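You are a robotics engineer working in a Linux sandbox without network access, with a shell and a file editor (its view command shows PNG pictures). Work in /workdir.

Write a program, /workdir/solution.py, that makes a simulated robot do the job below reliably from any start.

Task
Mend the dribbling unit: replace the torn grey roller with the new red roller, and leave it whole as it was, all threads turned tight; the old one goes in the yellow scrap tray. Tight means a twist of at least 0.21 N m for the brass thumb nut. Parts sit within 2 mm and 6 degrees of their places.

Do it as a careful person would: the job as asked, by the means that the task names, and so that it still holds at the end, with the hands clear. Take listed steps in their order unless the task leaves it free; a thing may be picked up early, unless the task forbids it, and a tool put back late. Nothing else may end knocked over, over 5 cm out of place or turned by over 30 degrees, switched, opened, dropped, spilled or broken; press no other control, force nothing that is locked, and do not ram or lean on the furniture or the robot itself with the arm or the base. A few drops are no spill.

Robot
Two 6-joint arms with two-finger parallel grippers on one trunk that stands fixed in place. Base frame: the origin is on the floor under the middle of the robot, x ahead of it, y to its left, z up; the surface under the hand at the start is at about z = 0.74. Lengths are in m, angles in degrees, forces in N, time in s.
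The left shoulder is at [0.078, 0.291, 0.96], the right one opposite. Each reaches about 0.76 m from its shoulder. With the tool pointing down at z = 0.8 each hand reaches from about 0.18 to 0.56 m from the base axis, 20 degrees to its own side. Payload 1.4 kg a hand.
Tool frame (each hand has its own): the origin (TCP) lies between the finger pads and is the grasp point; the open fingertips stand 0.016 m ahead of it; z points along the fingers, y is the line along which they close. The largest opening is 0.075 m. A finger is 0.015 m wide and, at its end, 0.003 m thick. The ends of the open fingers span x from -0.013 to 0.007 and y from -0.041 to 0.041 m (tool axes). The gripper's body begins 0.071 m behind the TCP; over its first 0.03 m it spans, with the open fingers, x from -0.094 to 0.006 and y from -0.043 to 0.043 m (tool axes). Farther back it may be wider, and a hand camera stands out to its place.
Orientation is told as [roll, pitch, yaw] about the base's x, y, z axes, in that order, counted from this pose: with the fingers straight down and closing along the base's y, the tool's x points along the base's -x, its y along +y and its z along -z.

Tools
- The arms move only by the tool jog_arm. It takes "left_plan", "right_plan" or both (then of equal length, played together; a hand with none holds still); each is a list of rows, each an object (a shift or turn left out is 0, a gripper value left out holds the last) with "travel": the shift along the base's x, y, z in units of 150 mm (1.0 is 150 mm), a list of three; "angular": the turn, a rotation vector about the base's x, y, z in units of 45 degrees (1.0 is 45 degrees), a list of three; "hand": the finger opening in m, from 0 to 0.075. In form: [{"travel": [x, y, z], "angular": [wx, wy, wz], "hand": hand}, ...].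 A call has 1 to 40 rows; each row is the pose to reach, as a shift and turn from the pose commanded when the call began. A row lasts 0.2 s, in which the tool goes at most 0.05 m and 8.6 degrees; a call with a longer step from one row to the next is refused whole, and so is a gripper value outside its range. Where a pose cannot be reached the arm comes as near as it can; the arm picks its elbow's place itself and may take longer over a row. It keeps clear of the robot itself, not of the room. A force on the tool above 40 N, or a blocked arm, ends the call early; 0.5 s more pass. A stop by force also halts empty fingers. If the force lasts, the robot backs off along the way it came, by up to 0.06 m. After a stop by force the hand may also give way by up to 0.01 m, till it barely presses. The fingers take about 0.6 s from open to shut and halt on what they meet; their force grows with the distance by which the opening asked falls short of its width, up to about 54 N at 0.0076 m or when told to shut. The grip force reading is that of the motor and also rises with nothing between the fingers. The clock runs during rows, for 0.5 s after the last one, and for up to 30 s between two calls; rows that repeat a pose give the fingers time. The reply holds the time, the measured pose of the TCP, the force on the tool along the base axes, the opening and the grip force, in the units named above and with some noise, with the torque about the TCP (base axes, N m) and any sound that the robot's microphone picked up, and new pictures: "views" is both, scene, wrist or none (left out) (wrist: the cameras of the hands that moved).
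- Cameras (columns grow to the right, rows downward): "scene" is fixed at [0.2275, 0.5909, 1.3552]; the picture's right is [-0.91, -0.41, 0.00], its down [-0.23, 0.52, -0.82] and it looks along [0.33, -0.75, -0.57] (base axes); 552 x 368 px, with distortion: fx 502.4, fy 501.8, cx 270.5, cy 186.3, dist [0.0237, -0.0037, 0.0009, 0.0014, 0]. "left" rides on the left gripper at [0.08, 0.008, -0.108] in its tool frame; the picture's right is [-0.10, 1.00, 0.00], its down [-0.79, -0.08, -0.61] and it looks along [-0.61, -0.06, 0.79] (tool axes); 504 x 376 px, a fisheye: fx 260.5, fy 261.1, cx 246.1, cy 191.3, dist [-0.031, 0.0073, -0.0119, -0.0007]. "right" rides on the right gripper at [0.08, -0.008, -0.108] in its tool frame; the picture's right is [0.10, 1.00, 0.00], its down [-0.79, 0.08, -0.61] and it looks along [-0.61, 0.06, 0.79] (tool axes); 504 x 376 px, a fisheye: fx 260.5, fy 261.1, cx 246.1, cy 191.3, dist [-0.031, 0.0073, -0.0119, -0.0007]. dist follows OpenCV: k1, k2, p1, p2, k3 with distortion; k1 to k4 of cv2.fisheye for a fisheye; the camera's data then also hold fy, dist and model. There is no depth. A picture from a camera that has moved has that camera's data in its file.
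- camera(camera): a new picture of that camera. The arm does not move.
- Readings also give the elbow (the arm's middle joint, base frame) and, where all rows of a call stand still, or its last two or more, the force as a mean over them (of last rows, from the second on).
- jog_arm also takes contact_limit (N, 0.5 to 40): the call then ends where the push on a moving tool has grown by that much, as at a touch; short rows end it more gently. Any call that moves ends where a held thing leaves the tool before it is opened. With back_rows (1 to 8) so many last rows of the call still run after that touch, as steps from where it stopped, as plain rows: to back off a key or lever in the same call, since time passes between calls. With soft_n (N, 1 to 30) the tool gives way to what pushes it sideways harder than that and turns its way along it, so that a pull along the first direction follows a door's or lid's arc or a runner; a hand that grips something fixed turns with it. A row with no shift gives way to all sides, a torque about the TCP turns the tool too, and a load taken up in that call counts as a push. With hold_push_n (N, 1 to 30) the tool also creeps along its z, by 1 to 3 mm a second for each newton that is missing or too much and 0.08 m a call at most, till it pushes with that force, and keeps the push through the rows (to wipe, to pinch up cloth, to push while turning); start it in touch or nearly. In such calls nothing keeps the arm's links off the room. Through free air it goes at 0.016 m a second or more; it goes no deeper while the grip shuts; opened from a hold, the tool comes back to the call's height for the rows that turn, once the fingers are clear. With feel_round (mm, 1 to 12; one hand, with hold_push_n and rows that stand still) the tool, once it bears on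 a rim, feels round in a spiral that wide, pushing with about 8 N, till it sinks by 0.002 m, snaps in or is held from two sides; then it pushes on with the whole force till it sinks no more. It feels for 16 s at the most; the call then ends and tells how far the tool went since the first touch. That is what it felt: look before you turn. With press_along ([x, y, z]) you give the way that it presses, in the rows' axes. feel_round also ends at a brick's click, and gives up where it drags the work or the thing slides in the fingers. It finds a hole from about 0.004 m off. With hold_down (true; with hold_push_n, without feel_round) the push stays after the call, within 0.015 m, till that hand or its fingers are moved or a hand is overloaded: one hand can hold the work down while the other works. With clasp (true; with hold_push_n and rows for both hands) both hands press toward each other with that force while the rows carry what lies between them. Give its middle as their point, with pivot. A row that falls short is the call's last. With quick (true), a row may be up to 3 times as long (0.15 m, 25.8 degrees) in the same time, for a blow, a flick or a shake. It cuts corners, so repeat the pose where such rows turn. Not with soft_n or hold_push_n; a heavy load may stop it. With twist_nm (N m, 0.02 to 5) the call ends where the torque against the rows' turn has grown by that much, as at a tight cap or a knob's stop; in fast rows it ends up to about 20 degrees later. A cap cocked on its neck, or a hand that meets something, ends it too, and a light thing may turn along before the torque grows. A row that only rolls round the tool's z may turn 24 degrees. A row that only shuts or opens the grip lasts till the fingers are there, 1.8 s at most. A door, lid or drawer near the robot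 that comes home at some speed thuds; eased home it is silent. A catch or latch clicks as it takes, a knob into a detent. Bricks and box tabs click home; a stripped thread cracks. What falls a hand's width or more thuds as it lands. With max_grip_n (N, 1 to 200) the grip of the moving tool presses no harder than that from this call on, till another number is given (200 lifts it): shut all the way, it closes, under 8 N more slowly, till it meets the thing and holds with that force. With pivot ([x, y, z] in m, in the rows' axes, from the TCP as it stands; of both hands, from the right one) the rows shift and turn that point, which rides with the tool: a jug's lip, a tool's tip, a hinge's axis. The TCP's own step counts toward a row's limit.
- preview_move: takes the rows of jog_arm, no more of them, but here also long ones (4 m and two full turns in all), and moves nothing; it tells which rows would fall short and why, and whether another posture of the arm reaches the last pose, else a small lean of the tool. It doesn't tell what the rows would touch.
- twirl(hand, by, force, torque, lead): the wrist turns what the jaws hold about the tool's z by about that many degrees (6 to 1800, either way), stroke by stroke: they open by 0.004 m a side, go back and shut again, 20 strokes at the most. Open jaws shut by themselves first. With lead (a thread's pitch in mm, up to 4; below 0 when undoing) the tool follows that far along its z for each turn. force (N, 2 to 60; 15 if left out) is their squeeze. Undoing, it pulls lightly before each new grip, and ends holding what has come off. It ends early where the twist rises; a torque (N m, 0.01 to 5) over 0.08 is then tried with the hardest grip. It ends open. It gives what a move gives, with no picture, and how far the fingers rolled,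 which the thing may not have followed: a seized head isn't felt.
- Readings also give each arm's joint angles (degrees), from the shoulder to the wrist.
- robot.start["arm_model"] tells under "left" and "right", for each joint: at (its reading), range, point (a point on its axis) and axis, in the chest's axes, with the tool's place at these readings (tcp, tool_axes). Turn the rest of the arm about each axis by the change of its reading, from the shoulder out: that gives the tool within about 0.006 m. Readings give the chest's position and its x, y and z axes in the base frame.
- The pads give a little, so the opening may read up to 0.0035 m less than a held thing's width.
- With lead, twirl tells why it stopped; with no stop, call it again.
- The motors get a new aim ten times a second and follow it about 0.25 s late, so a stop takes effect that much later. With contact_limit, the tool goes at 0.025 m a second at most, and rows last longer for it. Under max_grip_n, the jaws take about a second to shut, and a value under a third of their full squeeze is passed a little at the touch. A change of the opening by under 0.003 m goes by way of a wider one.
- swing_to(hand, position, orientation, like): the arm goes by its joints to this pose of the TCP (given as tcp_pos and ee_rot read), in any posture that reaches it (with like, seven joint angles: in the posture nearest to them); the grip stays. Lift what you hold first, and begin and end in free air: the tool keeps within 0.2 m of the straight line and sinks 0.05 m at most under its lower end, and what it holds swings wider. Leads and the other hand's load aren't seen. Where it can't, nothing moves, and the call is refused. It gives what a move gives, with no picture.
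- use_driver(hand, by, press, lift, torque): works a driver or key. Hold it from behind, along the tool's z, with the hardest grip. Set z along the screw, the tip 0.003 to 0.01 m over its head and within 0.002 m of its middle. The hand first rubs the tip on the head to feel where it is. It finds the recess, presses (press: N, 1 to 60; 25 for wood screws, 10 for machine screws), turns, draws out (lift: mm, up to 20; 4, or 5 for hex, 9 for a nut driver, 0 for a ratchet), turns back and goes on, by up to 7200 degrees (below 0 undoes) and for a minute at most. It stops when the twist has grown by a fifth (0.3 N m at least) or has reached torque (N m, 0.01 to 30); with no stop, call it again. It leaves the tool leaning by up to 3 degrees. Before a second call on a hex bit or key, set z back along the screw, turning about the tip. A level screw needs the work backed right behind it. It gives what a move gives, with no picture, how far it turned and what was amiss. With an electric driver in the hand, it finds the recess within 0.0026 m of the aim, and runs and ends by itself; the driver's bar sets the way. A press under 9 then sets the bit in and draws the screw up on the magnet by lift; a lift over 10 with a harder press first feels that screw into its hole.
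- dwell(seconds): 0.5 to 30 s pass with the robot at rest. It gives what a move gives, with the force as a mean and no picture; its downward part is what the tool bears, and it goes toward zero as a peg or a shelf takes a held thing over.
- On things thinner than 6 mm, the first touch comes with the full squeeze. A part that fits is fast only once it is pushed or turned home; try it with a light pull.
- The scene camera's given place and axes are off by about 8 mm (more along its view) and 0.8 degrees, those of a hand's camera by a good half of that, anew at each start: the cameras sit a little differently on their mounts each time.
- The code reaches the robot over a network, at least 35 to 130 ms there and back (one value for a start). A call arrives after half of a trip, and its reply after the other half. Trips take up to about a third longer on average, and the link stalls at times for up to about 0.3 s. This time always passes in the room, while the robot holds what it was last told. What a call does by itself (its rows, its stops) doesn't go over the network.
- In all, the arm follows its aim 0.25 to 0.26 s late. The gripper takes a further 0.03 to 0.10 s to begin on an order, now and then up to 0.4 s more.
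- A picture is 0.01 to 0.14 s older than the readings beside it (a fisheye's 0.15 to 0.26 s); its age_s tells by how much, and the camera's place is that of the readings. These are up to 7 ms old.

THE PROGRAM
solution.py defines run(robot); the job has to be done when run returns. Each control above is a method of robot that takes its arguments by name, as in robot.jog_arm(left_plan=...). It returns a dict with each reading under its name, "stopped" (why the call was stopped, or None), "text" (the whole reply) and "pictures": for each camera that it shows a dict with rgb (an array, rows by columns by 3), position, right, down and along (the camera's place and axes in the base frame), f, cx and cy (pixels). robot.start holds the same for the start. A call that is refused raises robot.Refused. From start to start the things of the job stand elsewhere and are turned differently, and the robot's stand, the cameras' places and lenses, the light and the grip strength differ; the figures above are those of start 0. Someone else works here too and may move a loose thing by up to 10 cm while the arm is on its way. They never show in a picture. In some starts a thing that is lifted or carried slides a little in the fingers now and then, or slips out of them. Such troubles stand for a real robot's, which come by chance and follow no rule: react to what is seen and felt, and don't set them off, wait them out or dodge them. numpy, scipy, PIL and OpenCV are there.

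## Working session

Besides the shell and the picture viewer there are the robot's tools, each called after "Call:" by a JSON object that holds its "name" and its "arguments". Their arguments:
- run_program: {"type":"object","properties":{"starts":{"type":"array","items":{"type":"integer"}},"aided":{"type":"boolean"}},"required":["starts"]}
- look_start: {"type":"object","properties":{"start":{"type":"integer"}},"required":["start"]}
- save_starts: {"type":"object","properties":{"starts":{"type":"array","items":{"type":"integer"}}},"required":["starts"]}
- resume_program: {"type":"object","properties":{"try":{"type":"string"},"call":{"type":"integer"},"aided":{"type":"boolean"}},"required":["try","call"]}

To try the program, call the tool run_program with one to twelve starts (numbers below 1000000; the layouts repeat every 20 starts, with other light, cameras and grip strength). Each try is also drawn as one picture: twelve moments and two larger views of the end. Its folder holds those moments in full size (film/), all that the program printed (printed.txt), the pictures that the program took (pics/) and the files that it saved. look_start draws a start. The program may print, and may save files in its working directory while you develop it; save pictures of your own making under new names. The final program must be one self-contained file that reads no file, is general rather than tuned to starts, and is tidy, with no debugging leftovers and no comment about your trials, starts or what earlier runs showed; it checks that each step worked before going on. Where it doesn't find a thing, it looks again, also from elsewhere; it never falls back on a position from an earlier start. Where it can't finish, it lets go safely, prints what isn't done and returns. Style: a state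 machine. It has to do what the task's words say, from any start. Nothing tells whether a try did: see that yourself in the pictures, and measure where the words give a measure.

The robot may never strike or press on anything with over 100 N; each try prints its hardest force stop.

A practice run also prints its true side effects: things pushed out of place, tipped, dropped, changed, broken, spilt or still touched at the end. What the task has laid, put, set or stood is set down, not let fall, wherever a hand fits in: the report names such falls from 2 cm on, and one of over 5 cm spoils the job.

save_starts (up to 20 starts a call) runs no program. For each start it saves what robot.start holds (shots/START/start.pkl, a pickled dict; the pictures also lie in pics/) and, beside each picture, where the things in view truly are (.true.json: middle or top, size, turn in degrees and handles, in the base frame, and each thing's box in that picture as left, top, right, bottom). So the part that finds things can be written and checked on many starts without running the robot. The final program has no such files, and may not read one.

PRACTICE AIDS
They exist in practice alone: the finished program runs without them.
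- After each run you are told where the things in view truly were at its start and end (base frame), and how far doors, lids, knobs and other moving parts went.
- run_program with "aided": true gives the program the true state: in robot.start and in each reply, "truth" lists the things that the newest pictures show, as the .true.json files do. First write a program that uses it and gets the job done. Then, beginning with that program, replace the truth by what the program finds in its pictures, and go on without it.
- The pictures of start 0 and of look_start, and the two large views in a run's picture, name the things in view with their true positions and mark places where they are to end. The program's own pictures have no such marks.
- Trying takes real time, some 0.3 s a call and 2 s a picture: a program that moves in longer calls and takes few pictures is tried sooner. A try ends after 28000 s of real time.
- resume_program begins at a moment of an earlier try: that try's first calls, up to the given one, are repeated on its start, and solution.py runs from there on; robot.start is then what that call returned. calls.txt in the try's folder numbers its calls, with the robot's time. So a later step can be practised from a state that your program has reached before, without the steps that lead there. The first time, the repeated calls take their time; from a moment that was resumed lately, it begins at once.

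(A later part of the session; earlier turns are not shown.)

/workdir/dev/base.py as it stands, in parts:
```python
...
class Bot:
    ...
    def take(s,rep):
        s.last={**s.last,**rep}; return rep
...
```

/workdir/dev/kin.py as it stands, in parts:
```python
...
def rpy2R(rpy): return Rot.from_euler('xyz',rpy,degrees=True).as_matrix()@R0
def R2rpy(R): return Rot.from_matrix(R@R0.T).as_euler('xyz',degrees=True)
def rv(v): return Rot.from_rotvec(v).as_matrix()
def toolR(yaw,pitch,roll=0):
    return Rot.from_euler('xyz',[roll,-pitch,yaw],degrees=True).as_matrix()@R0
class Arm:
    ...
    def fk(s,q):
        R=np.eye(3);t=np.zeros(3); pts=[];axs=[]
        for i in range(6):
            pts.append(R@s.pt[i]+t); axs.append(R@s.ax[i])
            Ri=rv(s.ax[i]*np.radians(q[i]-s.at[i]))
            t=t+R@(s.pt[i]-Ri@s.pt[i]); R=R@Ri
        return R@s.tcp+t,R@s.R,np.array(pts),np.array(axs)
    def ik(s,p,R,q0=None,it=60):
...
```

View /workdir/v/a.png

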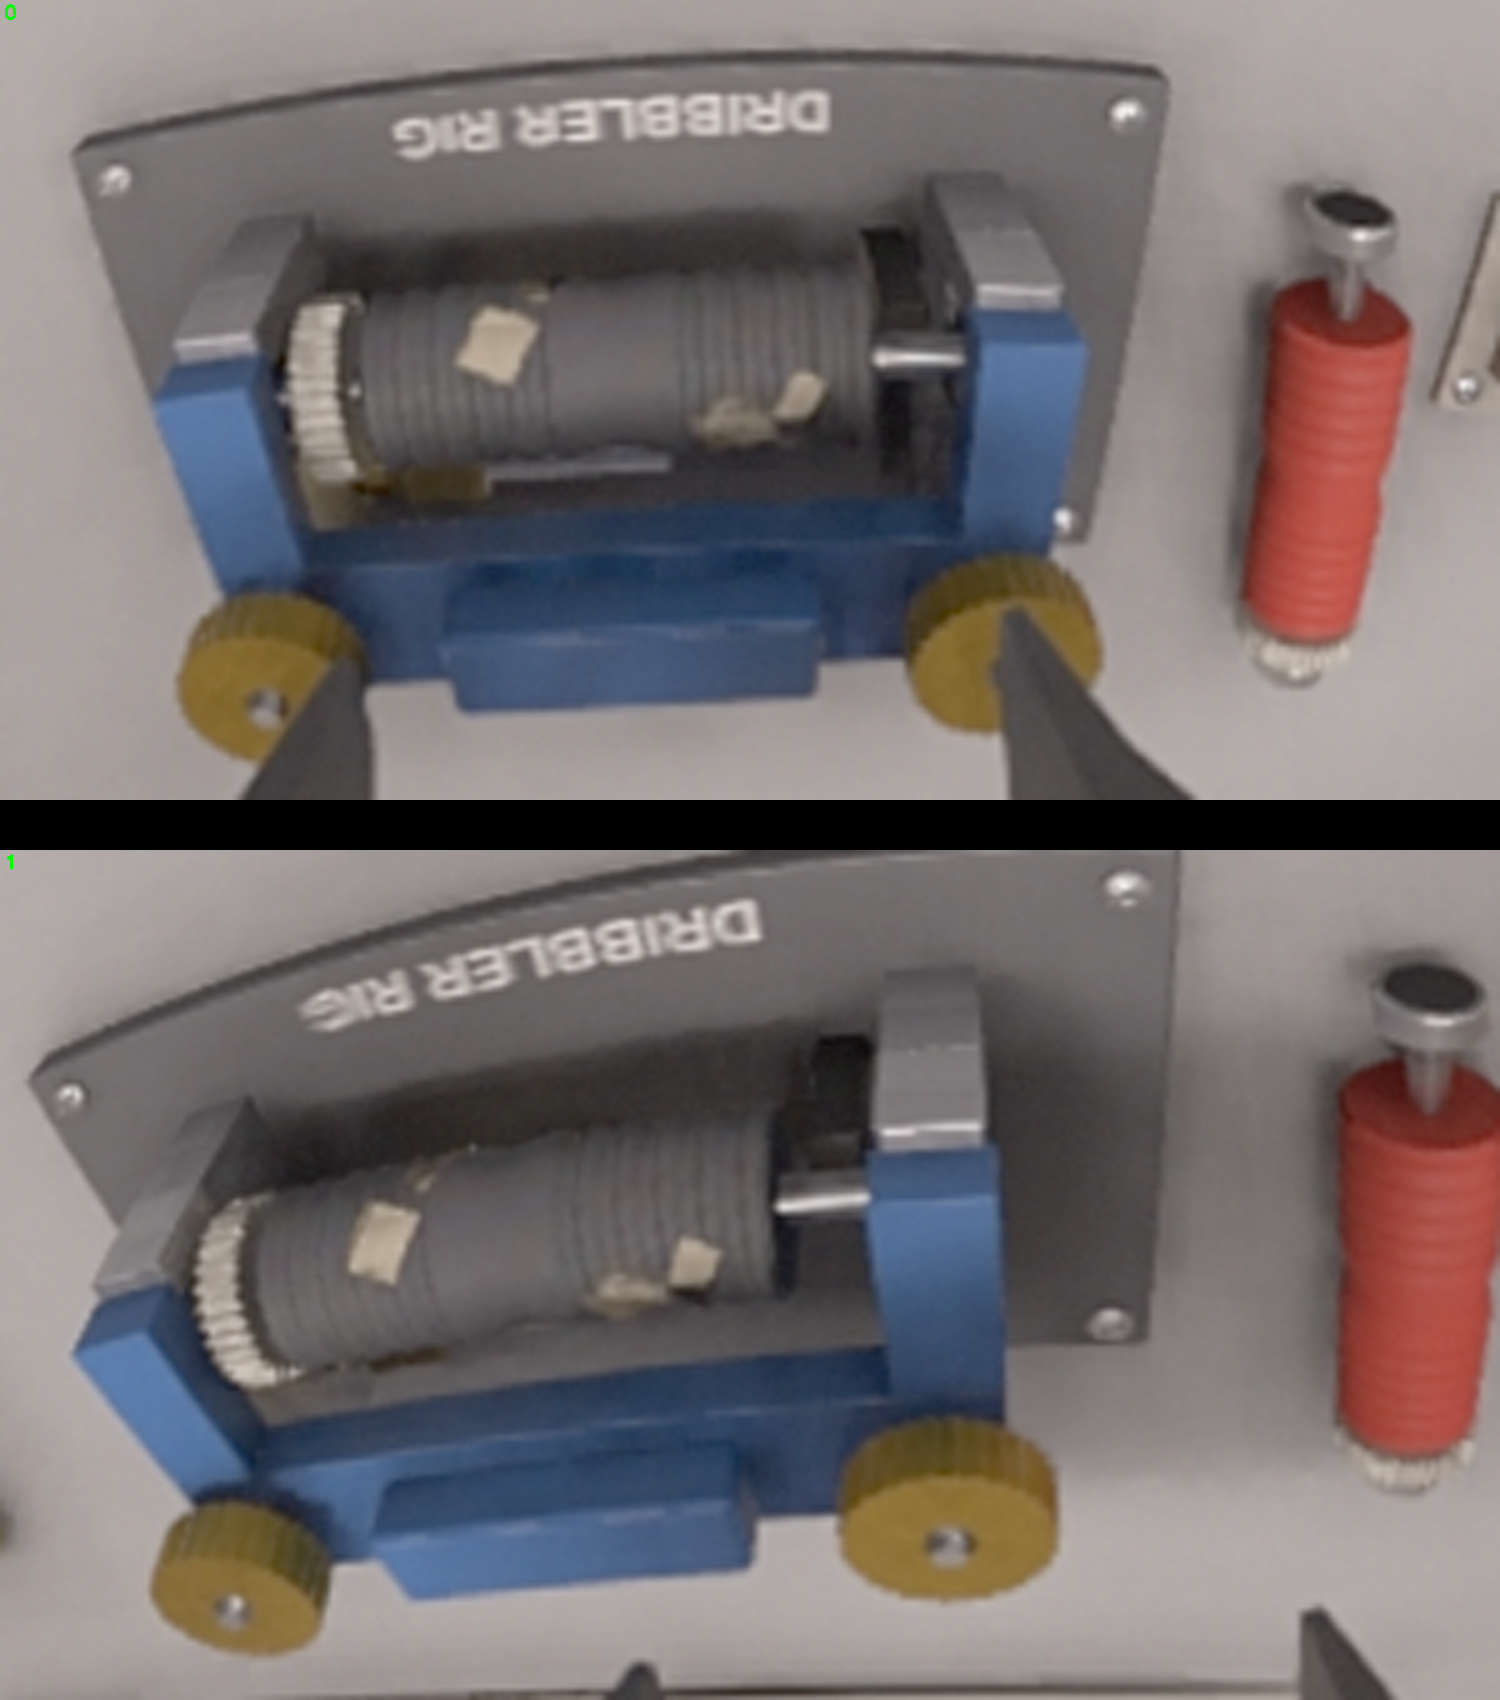

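View /workdir/v/b.png

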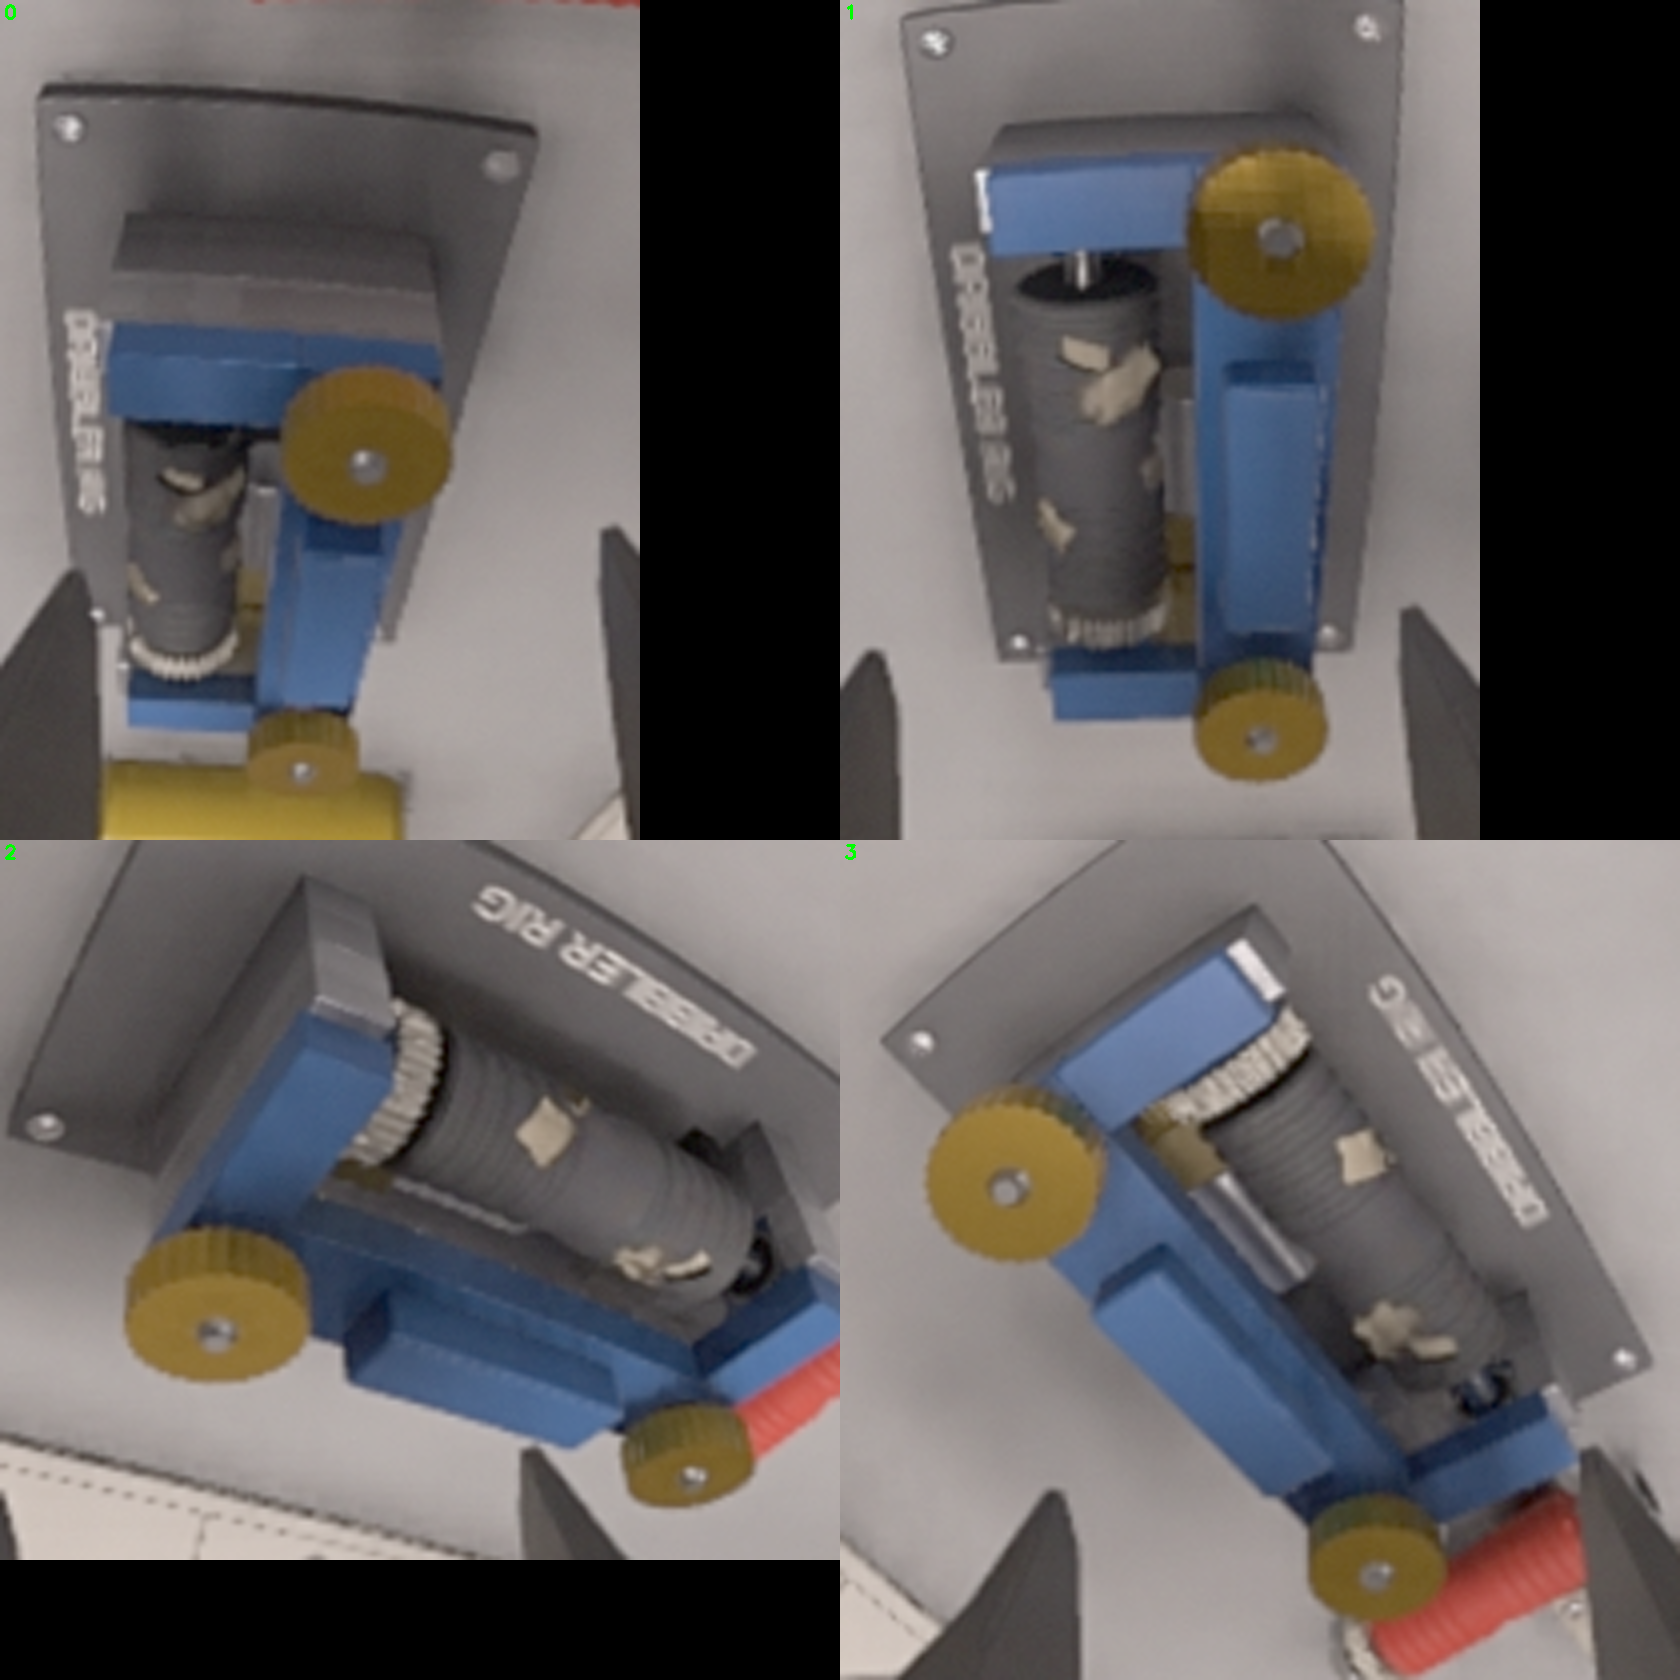

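```bash
cd /workdir/dev; cat > cam.py <<'EOF'
import numpy as np
def proj(pic,Pc):
    Pc=np.asarray(Pc,float); r=np.hypot(Pc[...,0],Pc[...,1])+1e-12
    k=pic['dist']
    if pic['model']=='fisheye':
        t=np.arctan2(r,Pc[...,2]); t2=t*t
        d=t*(1+t2*(k[0]+t2*(k[1]+t2*(k[2]+t2*k[3]))))/r
        x,y=Pc[...,0]*d,Pc[...,1]*d
    else:
        a,b=Pc[...,0]/Pc[...,2],Pc[...,1]/Pc[...,2]; r2=a*a+b*b
        d=1+r2*(k[0]+r2*(k[1]+r2*k[4]))
        x=a*d+2*k[2]*a*b+k[3]*(r2+2*a*a); y=b*d+k[2]*(r2+2*b*b)+2*k[3]*a*b
    return np.stack([pic['cx']+pic['f']*x,pic['cy']+pic['fy']*y],-1)
def camT(pic):
    from scipy.spatial.transform import Rotation as Rot
    T=np.eye(4); T[:3,:3]=Rot.from_matrix(np.array([pic['right'],pic['down'],pic['along']]).T).as_matrix(); T[:3,3]=pic['position']; return T
EOF
cat > ba0.py <<'EOF'
from kin import *; from cam import *
import pickle
np.set_printoptions(precision=1,suppress=True,linewidth=200)
L=pickle.load(open('../runs/003_start2/log.pkl','rb'))
obs={2:((110,30,5,0,0),dict(Sfr=(116,181),Sfl=(1127,114),Sbl=(1063,520),NR=(265,707),Pfr=(74,152),Pfl=(1168,78),Pbl=(1087,543),ARo=(157,397),ARi=(250,390),ALi=(985,343),ALo=(1087,343),Rfr=(443,632),Rfl=(822,617),Rbr=(460,712),Rbl=(815,695),CRo=(178,345),CRi=(255,342),CLi=(978,287),CLo=(1060,286),BRi=(308,218),BLi=(930,174),BLo=(998,173))),
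3:((50,0,5,0,850),dict(Sfr=(70,1098),Sfl=(1126,888),Sbl=(1109,1323),NR=(233,1610),NL=(950,1546),Pfr=(28,1080),Pbl=(1148,1340),ARo=(76,1352),ARi=(143,1352),ALi=(877,1190),ALo=(1000,1190),Rfr=(376,1535),Rfl=(748,1500),Rbr=(412,1600),Rbl=(753,1566),CLi=(877,1133),CLo=(986,1129),BLi=(884,972),BLo=(975,968),BRi=(250,1098))),
8:((160,20,4,0,0),dict(Sfl=(68,128),Sbl=(501,165),Sfr=(98,613),NL=(367,465),NR=(302,770),Pfl=(37,97),Pbl=(538,137),Pbr=(397,642),BLo=(128,214),BLb=(430,236),ALo=(108,362),ALi=(112,416),ARo=(130,726),ARi=(129,700))),
9:((170,0,4,840,0),dict(Sfl=(935,42),Sbl=(1367,27),Sfr=(1019,642),Sbr=(1329,634),NL=(1280,238),NR=(1261,739),Pfl=(901,18),Pfr=(1000,660),Pbr=(1352,651),ALo=(990,170),ALi=(995,253),ARo=(1054,720),Rfl=(1226,388),Rbl=(1318,388),Rfr=(1228,633),Rbr=(1312,633),CLo=(978,172))),
6:((180,0,4,0,840),dict(Sbr=(45,1126),NR=(216,1333),NL=(693,1476),Pbr=(8,1137),CRo=(316,998),CRi=(392,1020),BRo=(304,877),BRi=(368,905),ARo=(302,1043),ARi=(393,1072),Rfr=(358,1340),Rbr=(350,1380),Rbl=(575,1448),Rfl=(620,1420))),
11:((125,0,4,840,840),dict(Sbr=(922,1042),Sfl=(1625,1358),NR=(1010,1188),NL=(1377,1575),Pbr=(881,1042),Pfl=(1651,1365),ARo=(1222,955),ARi=(1270,1008),CRo=(1240,938),CRi=(1283,990),BRo=(1255,905),Rfr=(1152,1265),Rbr=(1095,1305),Rbl=(1270,1495),Rfl=(1330,1465),ALo=(1578,1460)))}
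d0=dict(px0=-45,px1=45,py=85,pz=4,sx0=-39,sx1=39,sy=79,sz=5,nz=69,ax=-27,ayi=46,ayo=60,az=56,rx0=10,rx1=24,ry=25,cx=-30,cxb=30,cyi=46,cyo=58,cz=46)
def pts(d):
    P={}
    for a,i in (('f',0),('b',1)):
        for b,s in (('r',-1),('l',1)):
            P['S'+a+b]=(d['sx%d'%i],s*d['sy'],d['sz']);P['P'+a+b]=(d['px%d'%i],s*d['py'],d['pz']);P['R'+a+b]=(d['rx%d'%i],s*d['ry'],68)
    for b,s in (('R',-1),('L',1)):
        P['N'+b]=(17,52*s,d['nz'])
        for c in 'io':
            P['A'+b+c]=(d['ax'],s*d['ay'+c],d['az']);P['C'+b+c]=(d['cx'],s*d['cy'+c],d['cz']);P['B'+b+c]=(d['cx'],s*d['cy'+c],d['pz'])
        P['B'+b+'b']=(d['cxb'],s*d['cyo'],d['pz'])
    return P
keys=list(d0);O=np.array([490,50,740.])
def res(x):
    d=dict(zip(keys,x)); P=pts(d); r=[]
    for j,(i,((x0,y0,s,ox,oy),o)) in enumerate(obs.items()):
        pic=L[i]['pic'];T=camT(pic); e=x[len(keys)+6*j:][:6]
        R=rv(np.radians(e[3:]))@T[:3,:3]; t=T[:3,3]*1000+e[:3]-O
        for k,(X,Y) in o.items():
            r+=list(proj(pic,R.T@(np.array(P[k])-t))-[x0+(X-ox+.5)/s-.5,y0+(Y-oy+.5)/s-.5])
    r+=list((x[:len(keys)]-list(d0.values()))*0.01)
    return np.array(r)
s=least_squares(res,np.r_[list(d0.values()),np.zeros(36)],loss='soft_l1',f_scale=0.5)
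print({k:round(float(v),1) for k,v in zip(keys,s.x)}); print(np.sqrt(np.mean(s.fun**2)))
print(s.x[len(keys):].reshape(-1,6))
EOF
python3 ba0.py
```

```text
{'px0': -47.4, 'px1': 47.2, 'py': 84.2, 'pz': 9.0, 'sx0': -41.2, 'sx1': 40.9, 'sy': 77.9, 'sz': 9.5, 'nz': 71.3, 'ax': -26.5, 'ayi': 46.6, 'ayo': 59.6, 'az': 56.5, 'rx0': 10.2, 'rx1': 24.0, 'ry': 25.5, 'cx': -29.0, 'cxb': 30.8, 'cyi': 47.1, 'cyo': 58.4, 'cz': 47.3}
0.8579106292838286
[[ 0.5 -1.1  4.8  0.   0.8  2.5]
 [-2.7 -3.3  5.6 -0.4  1.   2.2]
 [-5.3  3.6  5.5 -0.   1.2  2.4]
 [-2.2  2.   7.6  0.2  0.6  2.7]
 [ 2.8  1.3  4.3 -0.8  0.   2.1]
 [ 4.4 -0.2  4.5  0.2 -0.1  2.3]]
```

```bash
cd /workdir && cat > dev/p2.py <<'EOF'
def run(robot):
    b=Bot(robot); h='left'
    arm=Arm(robot.start['arm_model'][h],np.array(robot.start['chest position']))
    rng=np.random.default_rng(0)
    rec=[]
    def go(q,hold=2,**kw):
        p,R,_,_=arm.fk(q)
        p0,Rc=b.cmd[h]; d=p-p0; w=Rot.from_matrix(R@Rc.T).as_rotvec()
        n=int(max(1,np.ceil(np.linalg.norm(d)/0.03),np.ceil(np.degrees(np.linalg.norm(w))/7)))
        rows=[{'travel':list(d*k/n/0.15),'angular':list(np.degrees(w)*k/n/45)} for k in list(range(1,n+1))+[n]*hold]
        rep=b.take(robot.jog_arm(left_plan=rows,**kw)); b.cmd[h]=(p,R)
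        rec.append((np.array(q),{k:v for k,v in rep.items() if k!='pictures'}))
    q0,e=arm.ik(np.array([0.48,0.03,0.88]),toolR(0,30))
    rep=b.take(robot.swing_to(hand=h,position=[0.48,0.03,0.88],orientation=list(R2rpy(toolR(0,30))))); print(rep['text'])
    b.cmd[h]=(np.array([0.48,0.03,0.88]),toolR(0,30))
    go(q0)
    for a in list(np.arange(0,2.01,0.2))+list(np.arange(2,-2.01,-0.2))+list(np.arange(-2,0.01,0.2)):
        go(q0+a*np.array([1,1,1,1.5,1.5,1.5]))
    for k in range(3): go(q0,hold=10)
    for k in range(30): go(q0+rng.normal(size=6)*1.5)
    pickle.dump((robot.start['arm_model'],rec),open('rec.pkl','wb'))
EOF
cat dev/kin.py dev/base.py dev/p2.py > solution.py
```

```text
(no output)
```

Call:
{"name": "run_program", "arguments": {"starts": [2,7]}}

```text
start 2: the program ran to its end; ended at 100 s after 78 calls; force stops 0; side effects: none; picture: runs/004_start2/film.png
truly, at the start (base frame, m): new red roller middle [0.512, 0.177, 0.753], turned 9.0 degrees; blue clamp bridge middle [0.491, 0.05, 0.797], turned -90.0 degrees; brass thumb nut middle [0.507, 0.102, 0.803], turned -90.0 degrees; brass thumb nut middle [0.507, -0.002, 0.803], turned -90.0 degrees; torn grey roller middle [0.476, 0.05, 0.778], turned -90.0 degrees; yellow scrap tray top [0.5, -0.21, 0.744], turned -90.0 degrees; sponge middle [0.24, 0.27, 0.756]; yellow scrap tray middle [0.5, -0.21, 0.757], turned -90.0 degrees; orange ball middle [0.49, 0.4, 0.765], turned -90.0 degrees
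truly, at the end (base frame, m): new red roller middle [0.512, 0.177, 0.753], turned 9.0 degrees; blue clamp bridge middle [0.491, 0.05, 0.797], turned -90.0 degrees; brass thumb nut middle [0.507, 0.102, 0.803], turned -90.0 degrees; brass thumb nut middle [0.507, -0.002, 0.803], turned -90.0 degrees; torn grey roller middle [0.476, 0.05, 0.778], turned -90.0 degrees; yellow scrap tray top [0.5, -0.21, 0.744], turned -90.0 degrees; yellow scrap tray middle [0.5, -0.21, 0.757], turned -90.0 degrees; leaflet middle [0.755, -0.008, 0.873], turned -95.0 degrees; sponge middle [0.24, 0.27, 0.756]; orange ball middle [0.49, 0.4, 0.765], turned -90.0 degrees
clock: 1.1
left_tcp_pos: [0.4682, 0.0335, 0.8781]
left_ee_rot: [0.6, -27.0, -1.4]
left_ft_force: [-3.6, 2.2, -0.7]
left_torque: [0.06, 0.08, -0.04]
left_opening: 0.0749
left_grip_force: 0.0
left_joint angles: [35.7, 38.2, 0.0, 77.7, 41.7, 105.3, 31.4]
left_elbow: [0.2095, 0.1936, 1.1677]
right_tcp_pos: [0.2621, -0.0808, 0.9859]
right_ee_rot: [0.2, -0.3, 0.5]
right_ft_force: [0.5, 1.1, 1.3]
right_torque: [0.02, 0.0, 0.01]
right_opening: 0.0748
right_grip_force: 0.0
right_joint angles: [41.8, 12.2, 0.0, 89.6, 77.8, 90.0, 41.3]
right_elbow: [0.1167, -0.2522, 1.2178]
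chest position: [-0.0001, 0.0, 0.9601]
chest axes: [[1.0, -0.0001, 0.0], [0.0001, 1.0, 0.0], [0.0, 0.0, 1.0]]

start 7: the program ran to its end; ended at 99 s after 78 calls; force stops 0; side effects: none; picture: runs/004_start7/film.png
truly, at the start (base frame, m): new red roller middle [0.404, 0.235, 0.753], turned -74.0 degrees; blue clamp bridge middle [0.541, 0.1, 0.797], turned -90.0 degrees; brass thumb nut middle [0.557, 0.152, 0.803], turned -90.0 degrees; brass thumb nut middle [0.557, 0.048, 0.803], turned -90.0 degrees; torn grey roller middle [0.526, 0.1, 0.778], turned -90.0 degrees; yellow scrap tray top [0.55, -0.16, 0.744], turned -90.0 degrees; sponge middle [0.29, 0.32, 0.756]; yellow scrap tray middle [0.55, -0.16, 0.757], turned -90.0 degrees; orange ball middle [0.54, 0.45, 0.765], turned -90.0 degrees
truly, at the end (base frame, m): new red roller middle [0.404, 0.235, 0.753], turned -74.0 degrees; blue clamp bridge middle [0.541, 0.1, 0.797], turned -90.0 degrees; brass thumb nut middle [0.557, 0.152, 0.803], turned -90.0 degrees; brass thumb nut middle [0.557, 0.048, 0.803], turned -90.0 degrees; torn grey roller middle [0.526, 0.1, 0.778], turned -90.0 degrees; yellow scrap tray top [0.55, -0.16, 0.744], turned -90.0 degrees; yellow scrap tray middle [0.55, -0.16, 0.757], turned -90.0 degrees; leaflet middle [0.799, 0.076, 0.873], turned -96.0 degrees; sponge middle [0.29, 0.32, 0.756]; orange ball middle [0.54, 0.45, 0.765], turned -90.0 degrees
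clock: 1.1
left_tcp_pos: [0.469, 0.0331, 0.8786]
left_ee_rot: [0.5, -27.3, -1.4]
left_ft_force: [-2.5, 2.3, -0.5]
left_torque: [0.02, 0.1, -0.01]
left_opening: 0.0751
left_grip_force: 0.1
left_joint angles: [35.7, 38.0, 0.0, 77.9, 41.2, 105.4, 31.3]
left_elbow: [0.2118, 0.1925, 1.1705]
right_tcp_pos: [0.267, -0.0628, 0.9862]
right_ee_rot: [0.1, -0.4, 0.6]
right_ft_force: [1.0, 0.2, -0.1]
right_torque: [-0.04, 0.0, -0.01]
right_opening: 0.075
right_grip_force: 0.1
right_joint angles: [43.5, 15.8, 0.0, 85.1, 78.7, 90.2, 42.9]
right_elbow: [0.1291, -0.2379, 1.2158]
chest position: [-0.0, -0.0, 0.96]
chest axes: [[1.0, 0.0, 0.0], [0.0, 1.0, 0.0], [0.0, 0.0, 1.0]]
```

```bash
cd /workdir/dev; python3 -c "import matplotlib" ; cat > an2.py <<'EOF'
from kin import *; import pickle,sys
np.set_printoptions(precision=2,suppress=True,linewidth=200,formatter={'float':lambda x:'%6.2f'%x})
for run in ('004_start2','004_start7'):
    m,rec=pickle.load(open(f'../runs/{run}/rec.pkl','rb'))
    arm=Arm(m['left'],np.array([0,0,0.96]))
    qp=None;E=[];TT=[]
    for k,(q,r) in enumerate(rec):
        qm=np.array(r['left_joint angles'])[[0,1,3,4,5,6]]
        qi,_=arm.ik(np.array(r['left_tcp_pos']),rpy2R(r['left_ee_rot']),qm)
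        p,R,pts,axs=arm.fk(qi)
        J=np.vstack([np.cross(axs,p-pts).T,axs.T]); tau=J.T@np.r_[r['left_ft_force'],r['left_torque']]
        E.append(q-qi);TT.append(tau)
        if run=='004_start2' and (k<26 or 41<k<56): print(k,q-rec[0][0],'|',q-qi,'|',tau)
    E=np.array(E);TT=np.array(TT)
    print('max',np.percentile(E,95,axis=0),'min',np.percentile(E,5,axis=0))
    for j in range(6):
        c=np.polyfit(np.radians(E[:,j]),TT[:,j],1); print(j,c,np.std(TT[:,j]-np.polyval(c,np.radians(E[:,j]))))
EOF
python3 an2.py
```

```text
0 [  0.00   0.00   0.00   0.00   0.00   0.00] | [  0.02   0.16   0.10  -0.74   0.58   0.48] | [ -0.57   0.51   1.50   1.22   0.13  -0.17]
1 [  0.00   0.00   0.00   0.00   0.00   0.00] | [  0.01   0.15   0.14  -0.78   0.58   0.47] | [ -0.20   0.42   1.35   1.12   0.05  -0.15]
2 [  0.20   0.20   0.20   0.30   0.30   0.30] | [  0.10   0.17   0.32  -0.43   0.44   0.28] | [ -0.02  -0.69  -0.38   0.00   0.02  -0.05]
3 [  0.40   0.40   0.40   0.60   0.60   0.60] | [  0.11   0.25   0.19  -0.08   0.52   0.49] | [ -0.40  -0.51   0.37   0.60   0.18  -0.12]
4 [  0.60   0.60   0.60   0.90   0.90   0.90] | [ -0.04   0.36  -0.01   0.15   0.53   0.58] | [  0.08  -0.37  -0.22  -0.03  -0.01  -0.04]
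5 [  0.80   0.80   0.80   1.20   1.20   1.20] | [  0.04   0.07   0.28  -0.02   0.48   0.17] | [ -0.43   0.82   2.00   1.48   0.10  -0.19]
6 [  1.00   1.00   1.00   1.50   1.50   1.50] | [  0.02   0.16  -0.01   0.26   0.61   0.36] | [ -0.37   0.63   1.73   1.31   0.08  -0.18]
7 [  1.20   1.20   1.20   1.80   1.80   1.80] | [  0.04   0.23   0.00   0.14   0.72   0.57] | [ -0.47   1.07   2.03   1.38   0.11  -0.20]
8 [  1.40   1.40   1.40   2.10   2.10   2.10] | [ -0.01   0.36  -0.19   0.56   0.57   0.27] | [ -0.28  -0.42   0.35   0.52   0.11  -0.11]
9 [  1.60   1.60   1.60   2.40   2.40   2.40] | [  0.08   0.44  -0.15   0.52   0.71   0.48] | [ -0.20  -0.31   0.12   0.25   0.04  -0.09]
10 [  1.80   1.80   1.80   2.70   2.70   2.70] | [  0.10   0.27   0.09   0.42   0.88   0.60] | [  0.29  -0.27   0.22   0.33  -0.11  -0.04]
11 [  2.00   2.00   2.00   3.00   3.00   3.00] | [  0.04   0.25   0.10   0.33   0.48   0.24] | [ -0.14  -0.75  -0.65  -0.26   0.06  -0.00]
12 [  2.00   2.00   2.00   3.00   3.00   3.00] | [  0.04   0.28   0.03   0.37   0.48   0.24] | [  0.19  -0.28  -0.41  -0.27  -0.12   0.06]
13 [  1.80   1.80   1.80   2.70   2.70   2.70] | [  0.10   0.03   0.07   0.04   0.23   0.04] | [ -0.14   0.81   1.46   0.97   0.03  -0.08]
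14 [  1.60   1.60   1.60   2.40   2.40   2.40] | [ -0.03  -0.17   0.30  -0.35  -0.12  -0.29] | [ -0.52   0.09   0.34   0.28   0.18  -0.07]
15 [  1.40   1.40   1.40   2.10   2.10   2.10] | [ -0.16  -0.42   0.58  -0.67  -0.40  -0.41] | [ -0.01   0.94   1.31   0.77  -0.03  -0.08]
16 [  1.20   1.20   1.20   1.80   1.80   1.80] | [ -0.03  -0.35   0.12  -0.38  -0.41  -0.42] | [  0.46  -0.46  -1.66  -1.33  -0.14   0.20]
17 [  1.00   1.00   1.00   1.50   1.50   1.50] | [ -0.07  -0.42  -0.03  -0.49  -0.55  -0.56] | [  0.08   0.30  -0.58  -0.69  -0.04   0.11]
18 [  0.80   0.80   0.80   1.20   1.20   1.20] | [ -0.17  -0.52   0.33  -0.73  -0.41  -0.39] | [  0.45  -0.34  -1.54  -1.30  -0.14   0.21]
19 [  0.60   0.60   0.60   0.90   0.90   0.90] | [ -0.05  -0.24   0.03  -0.33  -0.42  -0.35] | [  0.42  -0.67  -1.80  -1.38  -0.10   0.20]
20 [  0.40   0.40   0.40   0.60   0.60   0.60] | [ -0.22  -0.35  -0.03  -0.39  -0.58  -0.58] | [  0.50   0.38  -0.58  -0.71  -0.20   0.15]
21 [  0.20   0.20   0.20   0.30   0.30   0.30] | [ -0.19  -0.62   0.38  -0.75  -0.56  -0.71] | [  0.24   0.52   0.33   0.06  -0.06   0.05]
22 [  0.00   0.00   0.00   0.00   0.00   0.00] | [ -0.16  -0.21  -0.01  -0.31  -0.43  -0.38] | [  0.38  -0.51  -1.73  -1.38  -0.11   0.16]
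23 [ -0.20  -0.20  -0.20  -0.30  -0.30  -0.30] | [ -0.17  -0.31  -0.15  -0.35  -0.46  -0.48] | [ -0.02   0.71   0.65   0.29  -0.01  -0.02]
24 [ -0.40  -0.40  -0.40  -0.60  -0.60  -0.60] | [ -0.06  -0.51   0.32  -0.86  -0.43  -0.63] | [ -0.33   0.59   0.59   0.27   0.07   0.02]
25 [ -0.60  -0.60  -0.60  -0.90  -0.90  -0.90] | [ -0.00  -0.30  -0.15  -0.14  -0.26  -0.29] | [  0.48  -0.54  -1.58  -1.22  -0.13   0.18]
42 [ -0.20  -0.20  -0.20  -0.30  -0.30  -0.30] | [  0.12   0.30  -0.15   0.60   0.44   0.40] | [  0.24  -0.47  -0.22   0.00  -0.09   0.00]
43 [  0.00   0.00   0.00   0.00   0.00   0.00] | [  0.24   0.46  -0.39   0.82   0.62   0.72] | [ -0.01  -0.47  -0.50  -0.26  -0.04   0.01]
44 [  0.00   0.00   0.00   0.00   0.00   0.00] | [  0.19   0.42  -0.40   0.79   0.51   0.66] | [ -0.15  -0.53  -0.43  -0.17   0.04  -0.05]
45 [  0.00   0.00   0.00   0.00   0.00   0.00] | [  0.24   0.37  -0.38   0.75   0.59   0.68] | [  0.36  -0.46  -0.41  -0.19  -0.13  -0.00]
46 [  0.00   0.00   0.00   0.00   0.00   0.00] | [  0.24   0.38  -0.44   0.80   0.58   0.68] | [  0.16  -0.41  -0.15   0.04  -0.05  -0.02]
47 [  0.19  -0.20   0.96   0.16  -0.80   0.54] | [  0.16   0.14   0.17   0.29  -0.16   0.60] | [  0.03  -1.06  -0.78  -0.22   0.04  -0.02]
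48 [  1.96   1.42  -1.06  -1.90  -0.93   0.06] | [  0.16   0.66  -0.74   0.03  -0.17   0.15] | [ -0.53   0.05   0.87   0.82   0.24  -0.13]
49 [ -3.49  -0.33  -1.87  -1.10  -0.82  -0.47] | [  0.02  -0.22  -0.23   0.29  -0.17  -0.29] | [ -0.06   0.60   0.21  -0.10   0.01   0.03]
50 [  0.62   1.56  -0.19   2.05  -1.00   0.53] | [  0.03   0.50  -0.06   0.47  -0.16   0.63] | [ -0.09  -1.04  -0.42   0.08   0.09  -0.04]
51 [  1.36   0.14  -1.12  -1.38  -0.69   0.33] | [  0.03  -0.13  -0.38  -0.42  -0.03   0.21] | [ -0.13   0.63   0.57   0.27  -0.01  -0.06]
52 [ -1.51  -0.31  -0.24   0.81   0.32   0.53] | [  0.05  -0.07  -0.54   0.82   0.44   0.31] | [  0.15   0.63   0.94   0.54  -0.07  -0.03]
53 [ -0.98  -0.19   1.18   2.24  -1.89   2.27] | [  0.05   0.13  -0.58   0.87  -0.52   0.54] | [  0.61  -0.32  -1.59  -1.37  -0.16   0.12]
54 [  2.02   1.17   0.40  -0.47   2.19   2.94] | [ -0.09   0.07   0.40  -1.09   0.64   0.33] | [ -0.41   0.68   1.58   1.20   0.14  -0.26]
55 [  2.70   1.97   0.54  -1.81  -0.01   0.98] | [ -0.12   0.62  -0.46  -0.22  -0.38  -0.64] | [  0.26  -0.87  -0.26   0.17  -0.02  -0.00]
max [  0.19   0.46   0.40   0.79   0.65   0.67] min [ -0.17  -0.49  -0.47  -0.76  -0.53  -0.64]
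0 [-35.87   0.01] 0.30018911921107394
1 [-48.07   0.07] 0.5979384253557717
2 [ -2.56   0.01] 1.0730115874384316
3 [ -2.98  -0.02] 0.8041743238512256
4 [  3.90  -0.01] 0.09831775769238366
5 [ -6.28   0.00] 0.10039946243113987
max [  1.19   1.28   0.17   0.62   0.55   0.54] min [ -0.11  -0.38  -1.29  -1.73  -1.00  -1.10]
0 [ -7.90   0.07] 0.39649293735573954
1 [-13.11   0.20] 0.5946556926840528
2 [  2.48   0.07] 1.0882800500271657
3 [  4.61   0.03] 0.8272293214941622
4 [  3.81  -0.01] 0.1337596021027919
5 [ -4.55  -0.01] 0.1071414948168154Traceback (most recent call last):
  File "<string>", line 1, in <module>
    import matplotlib
ModuleNotFoundError: No module named 'matplotlib'
```

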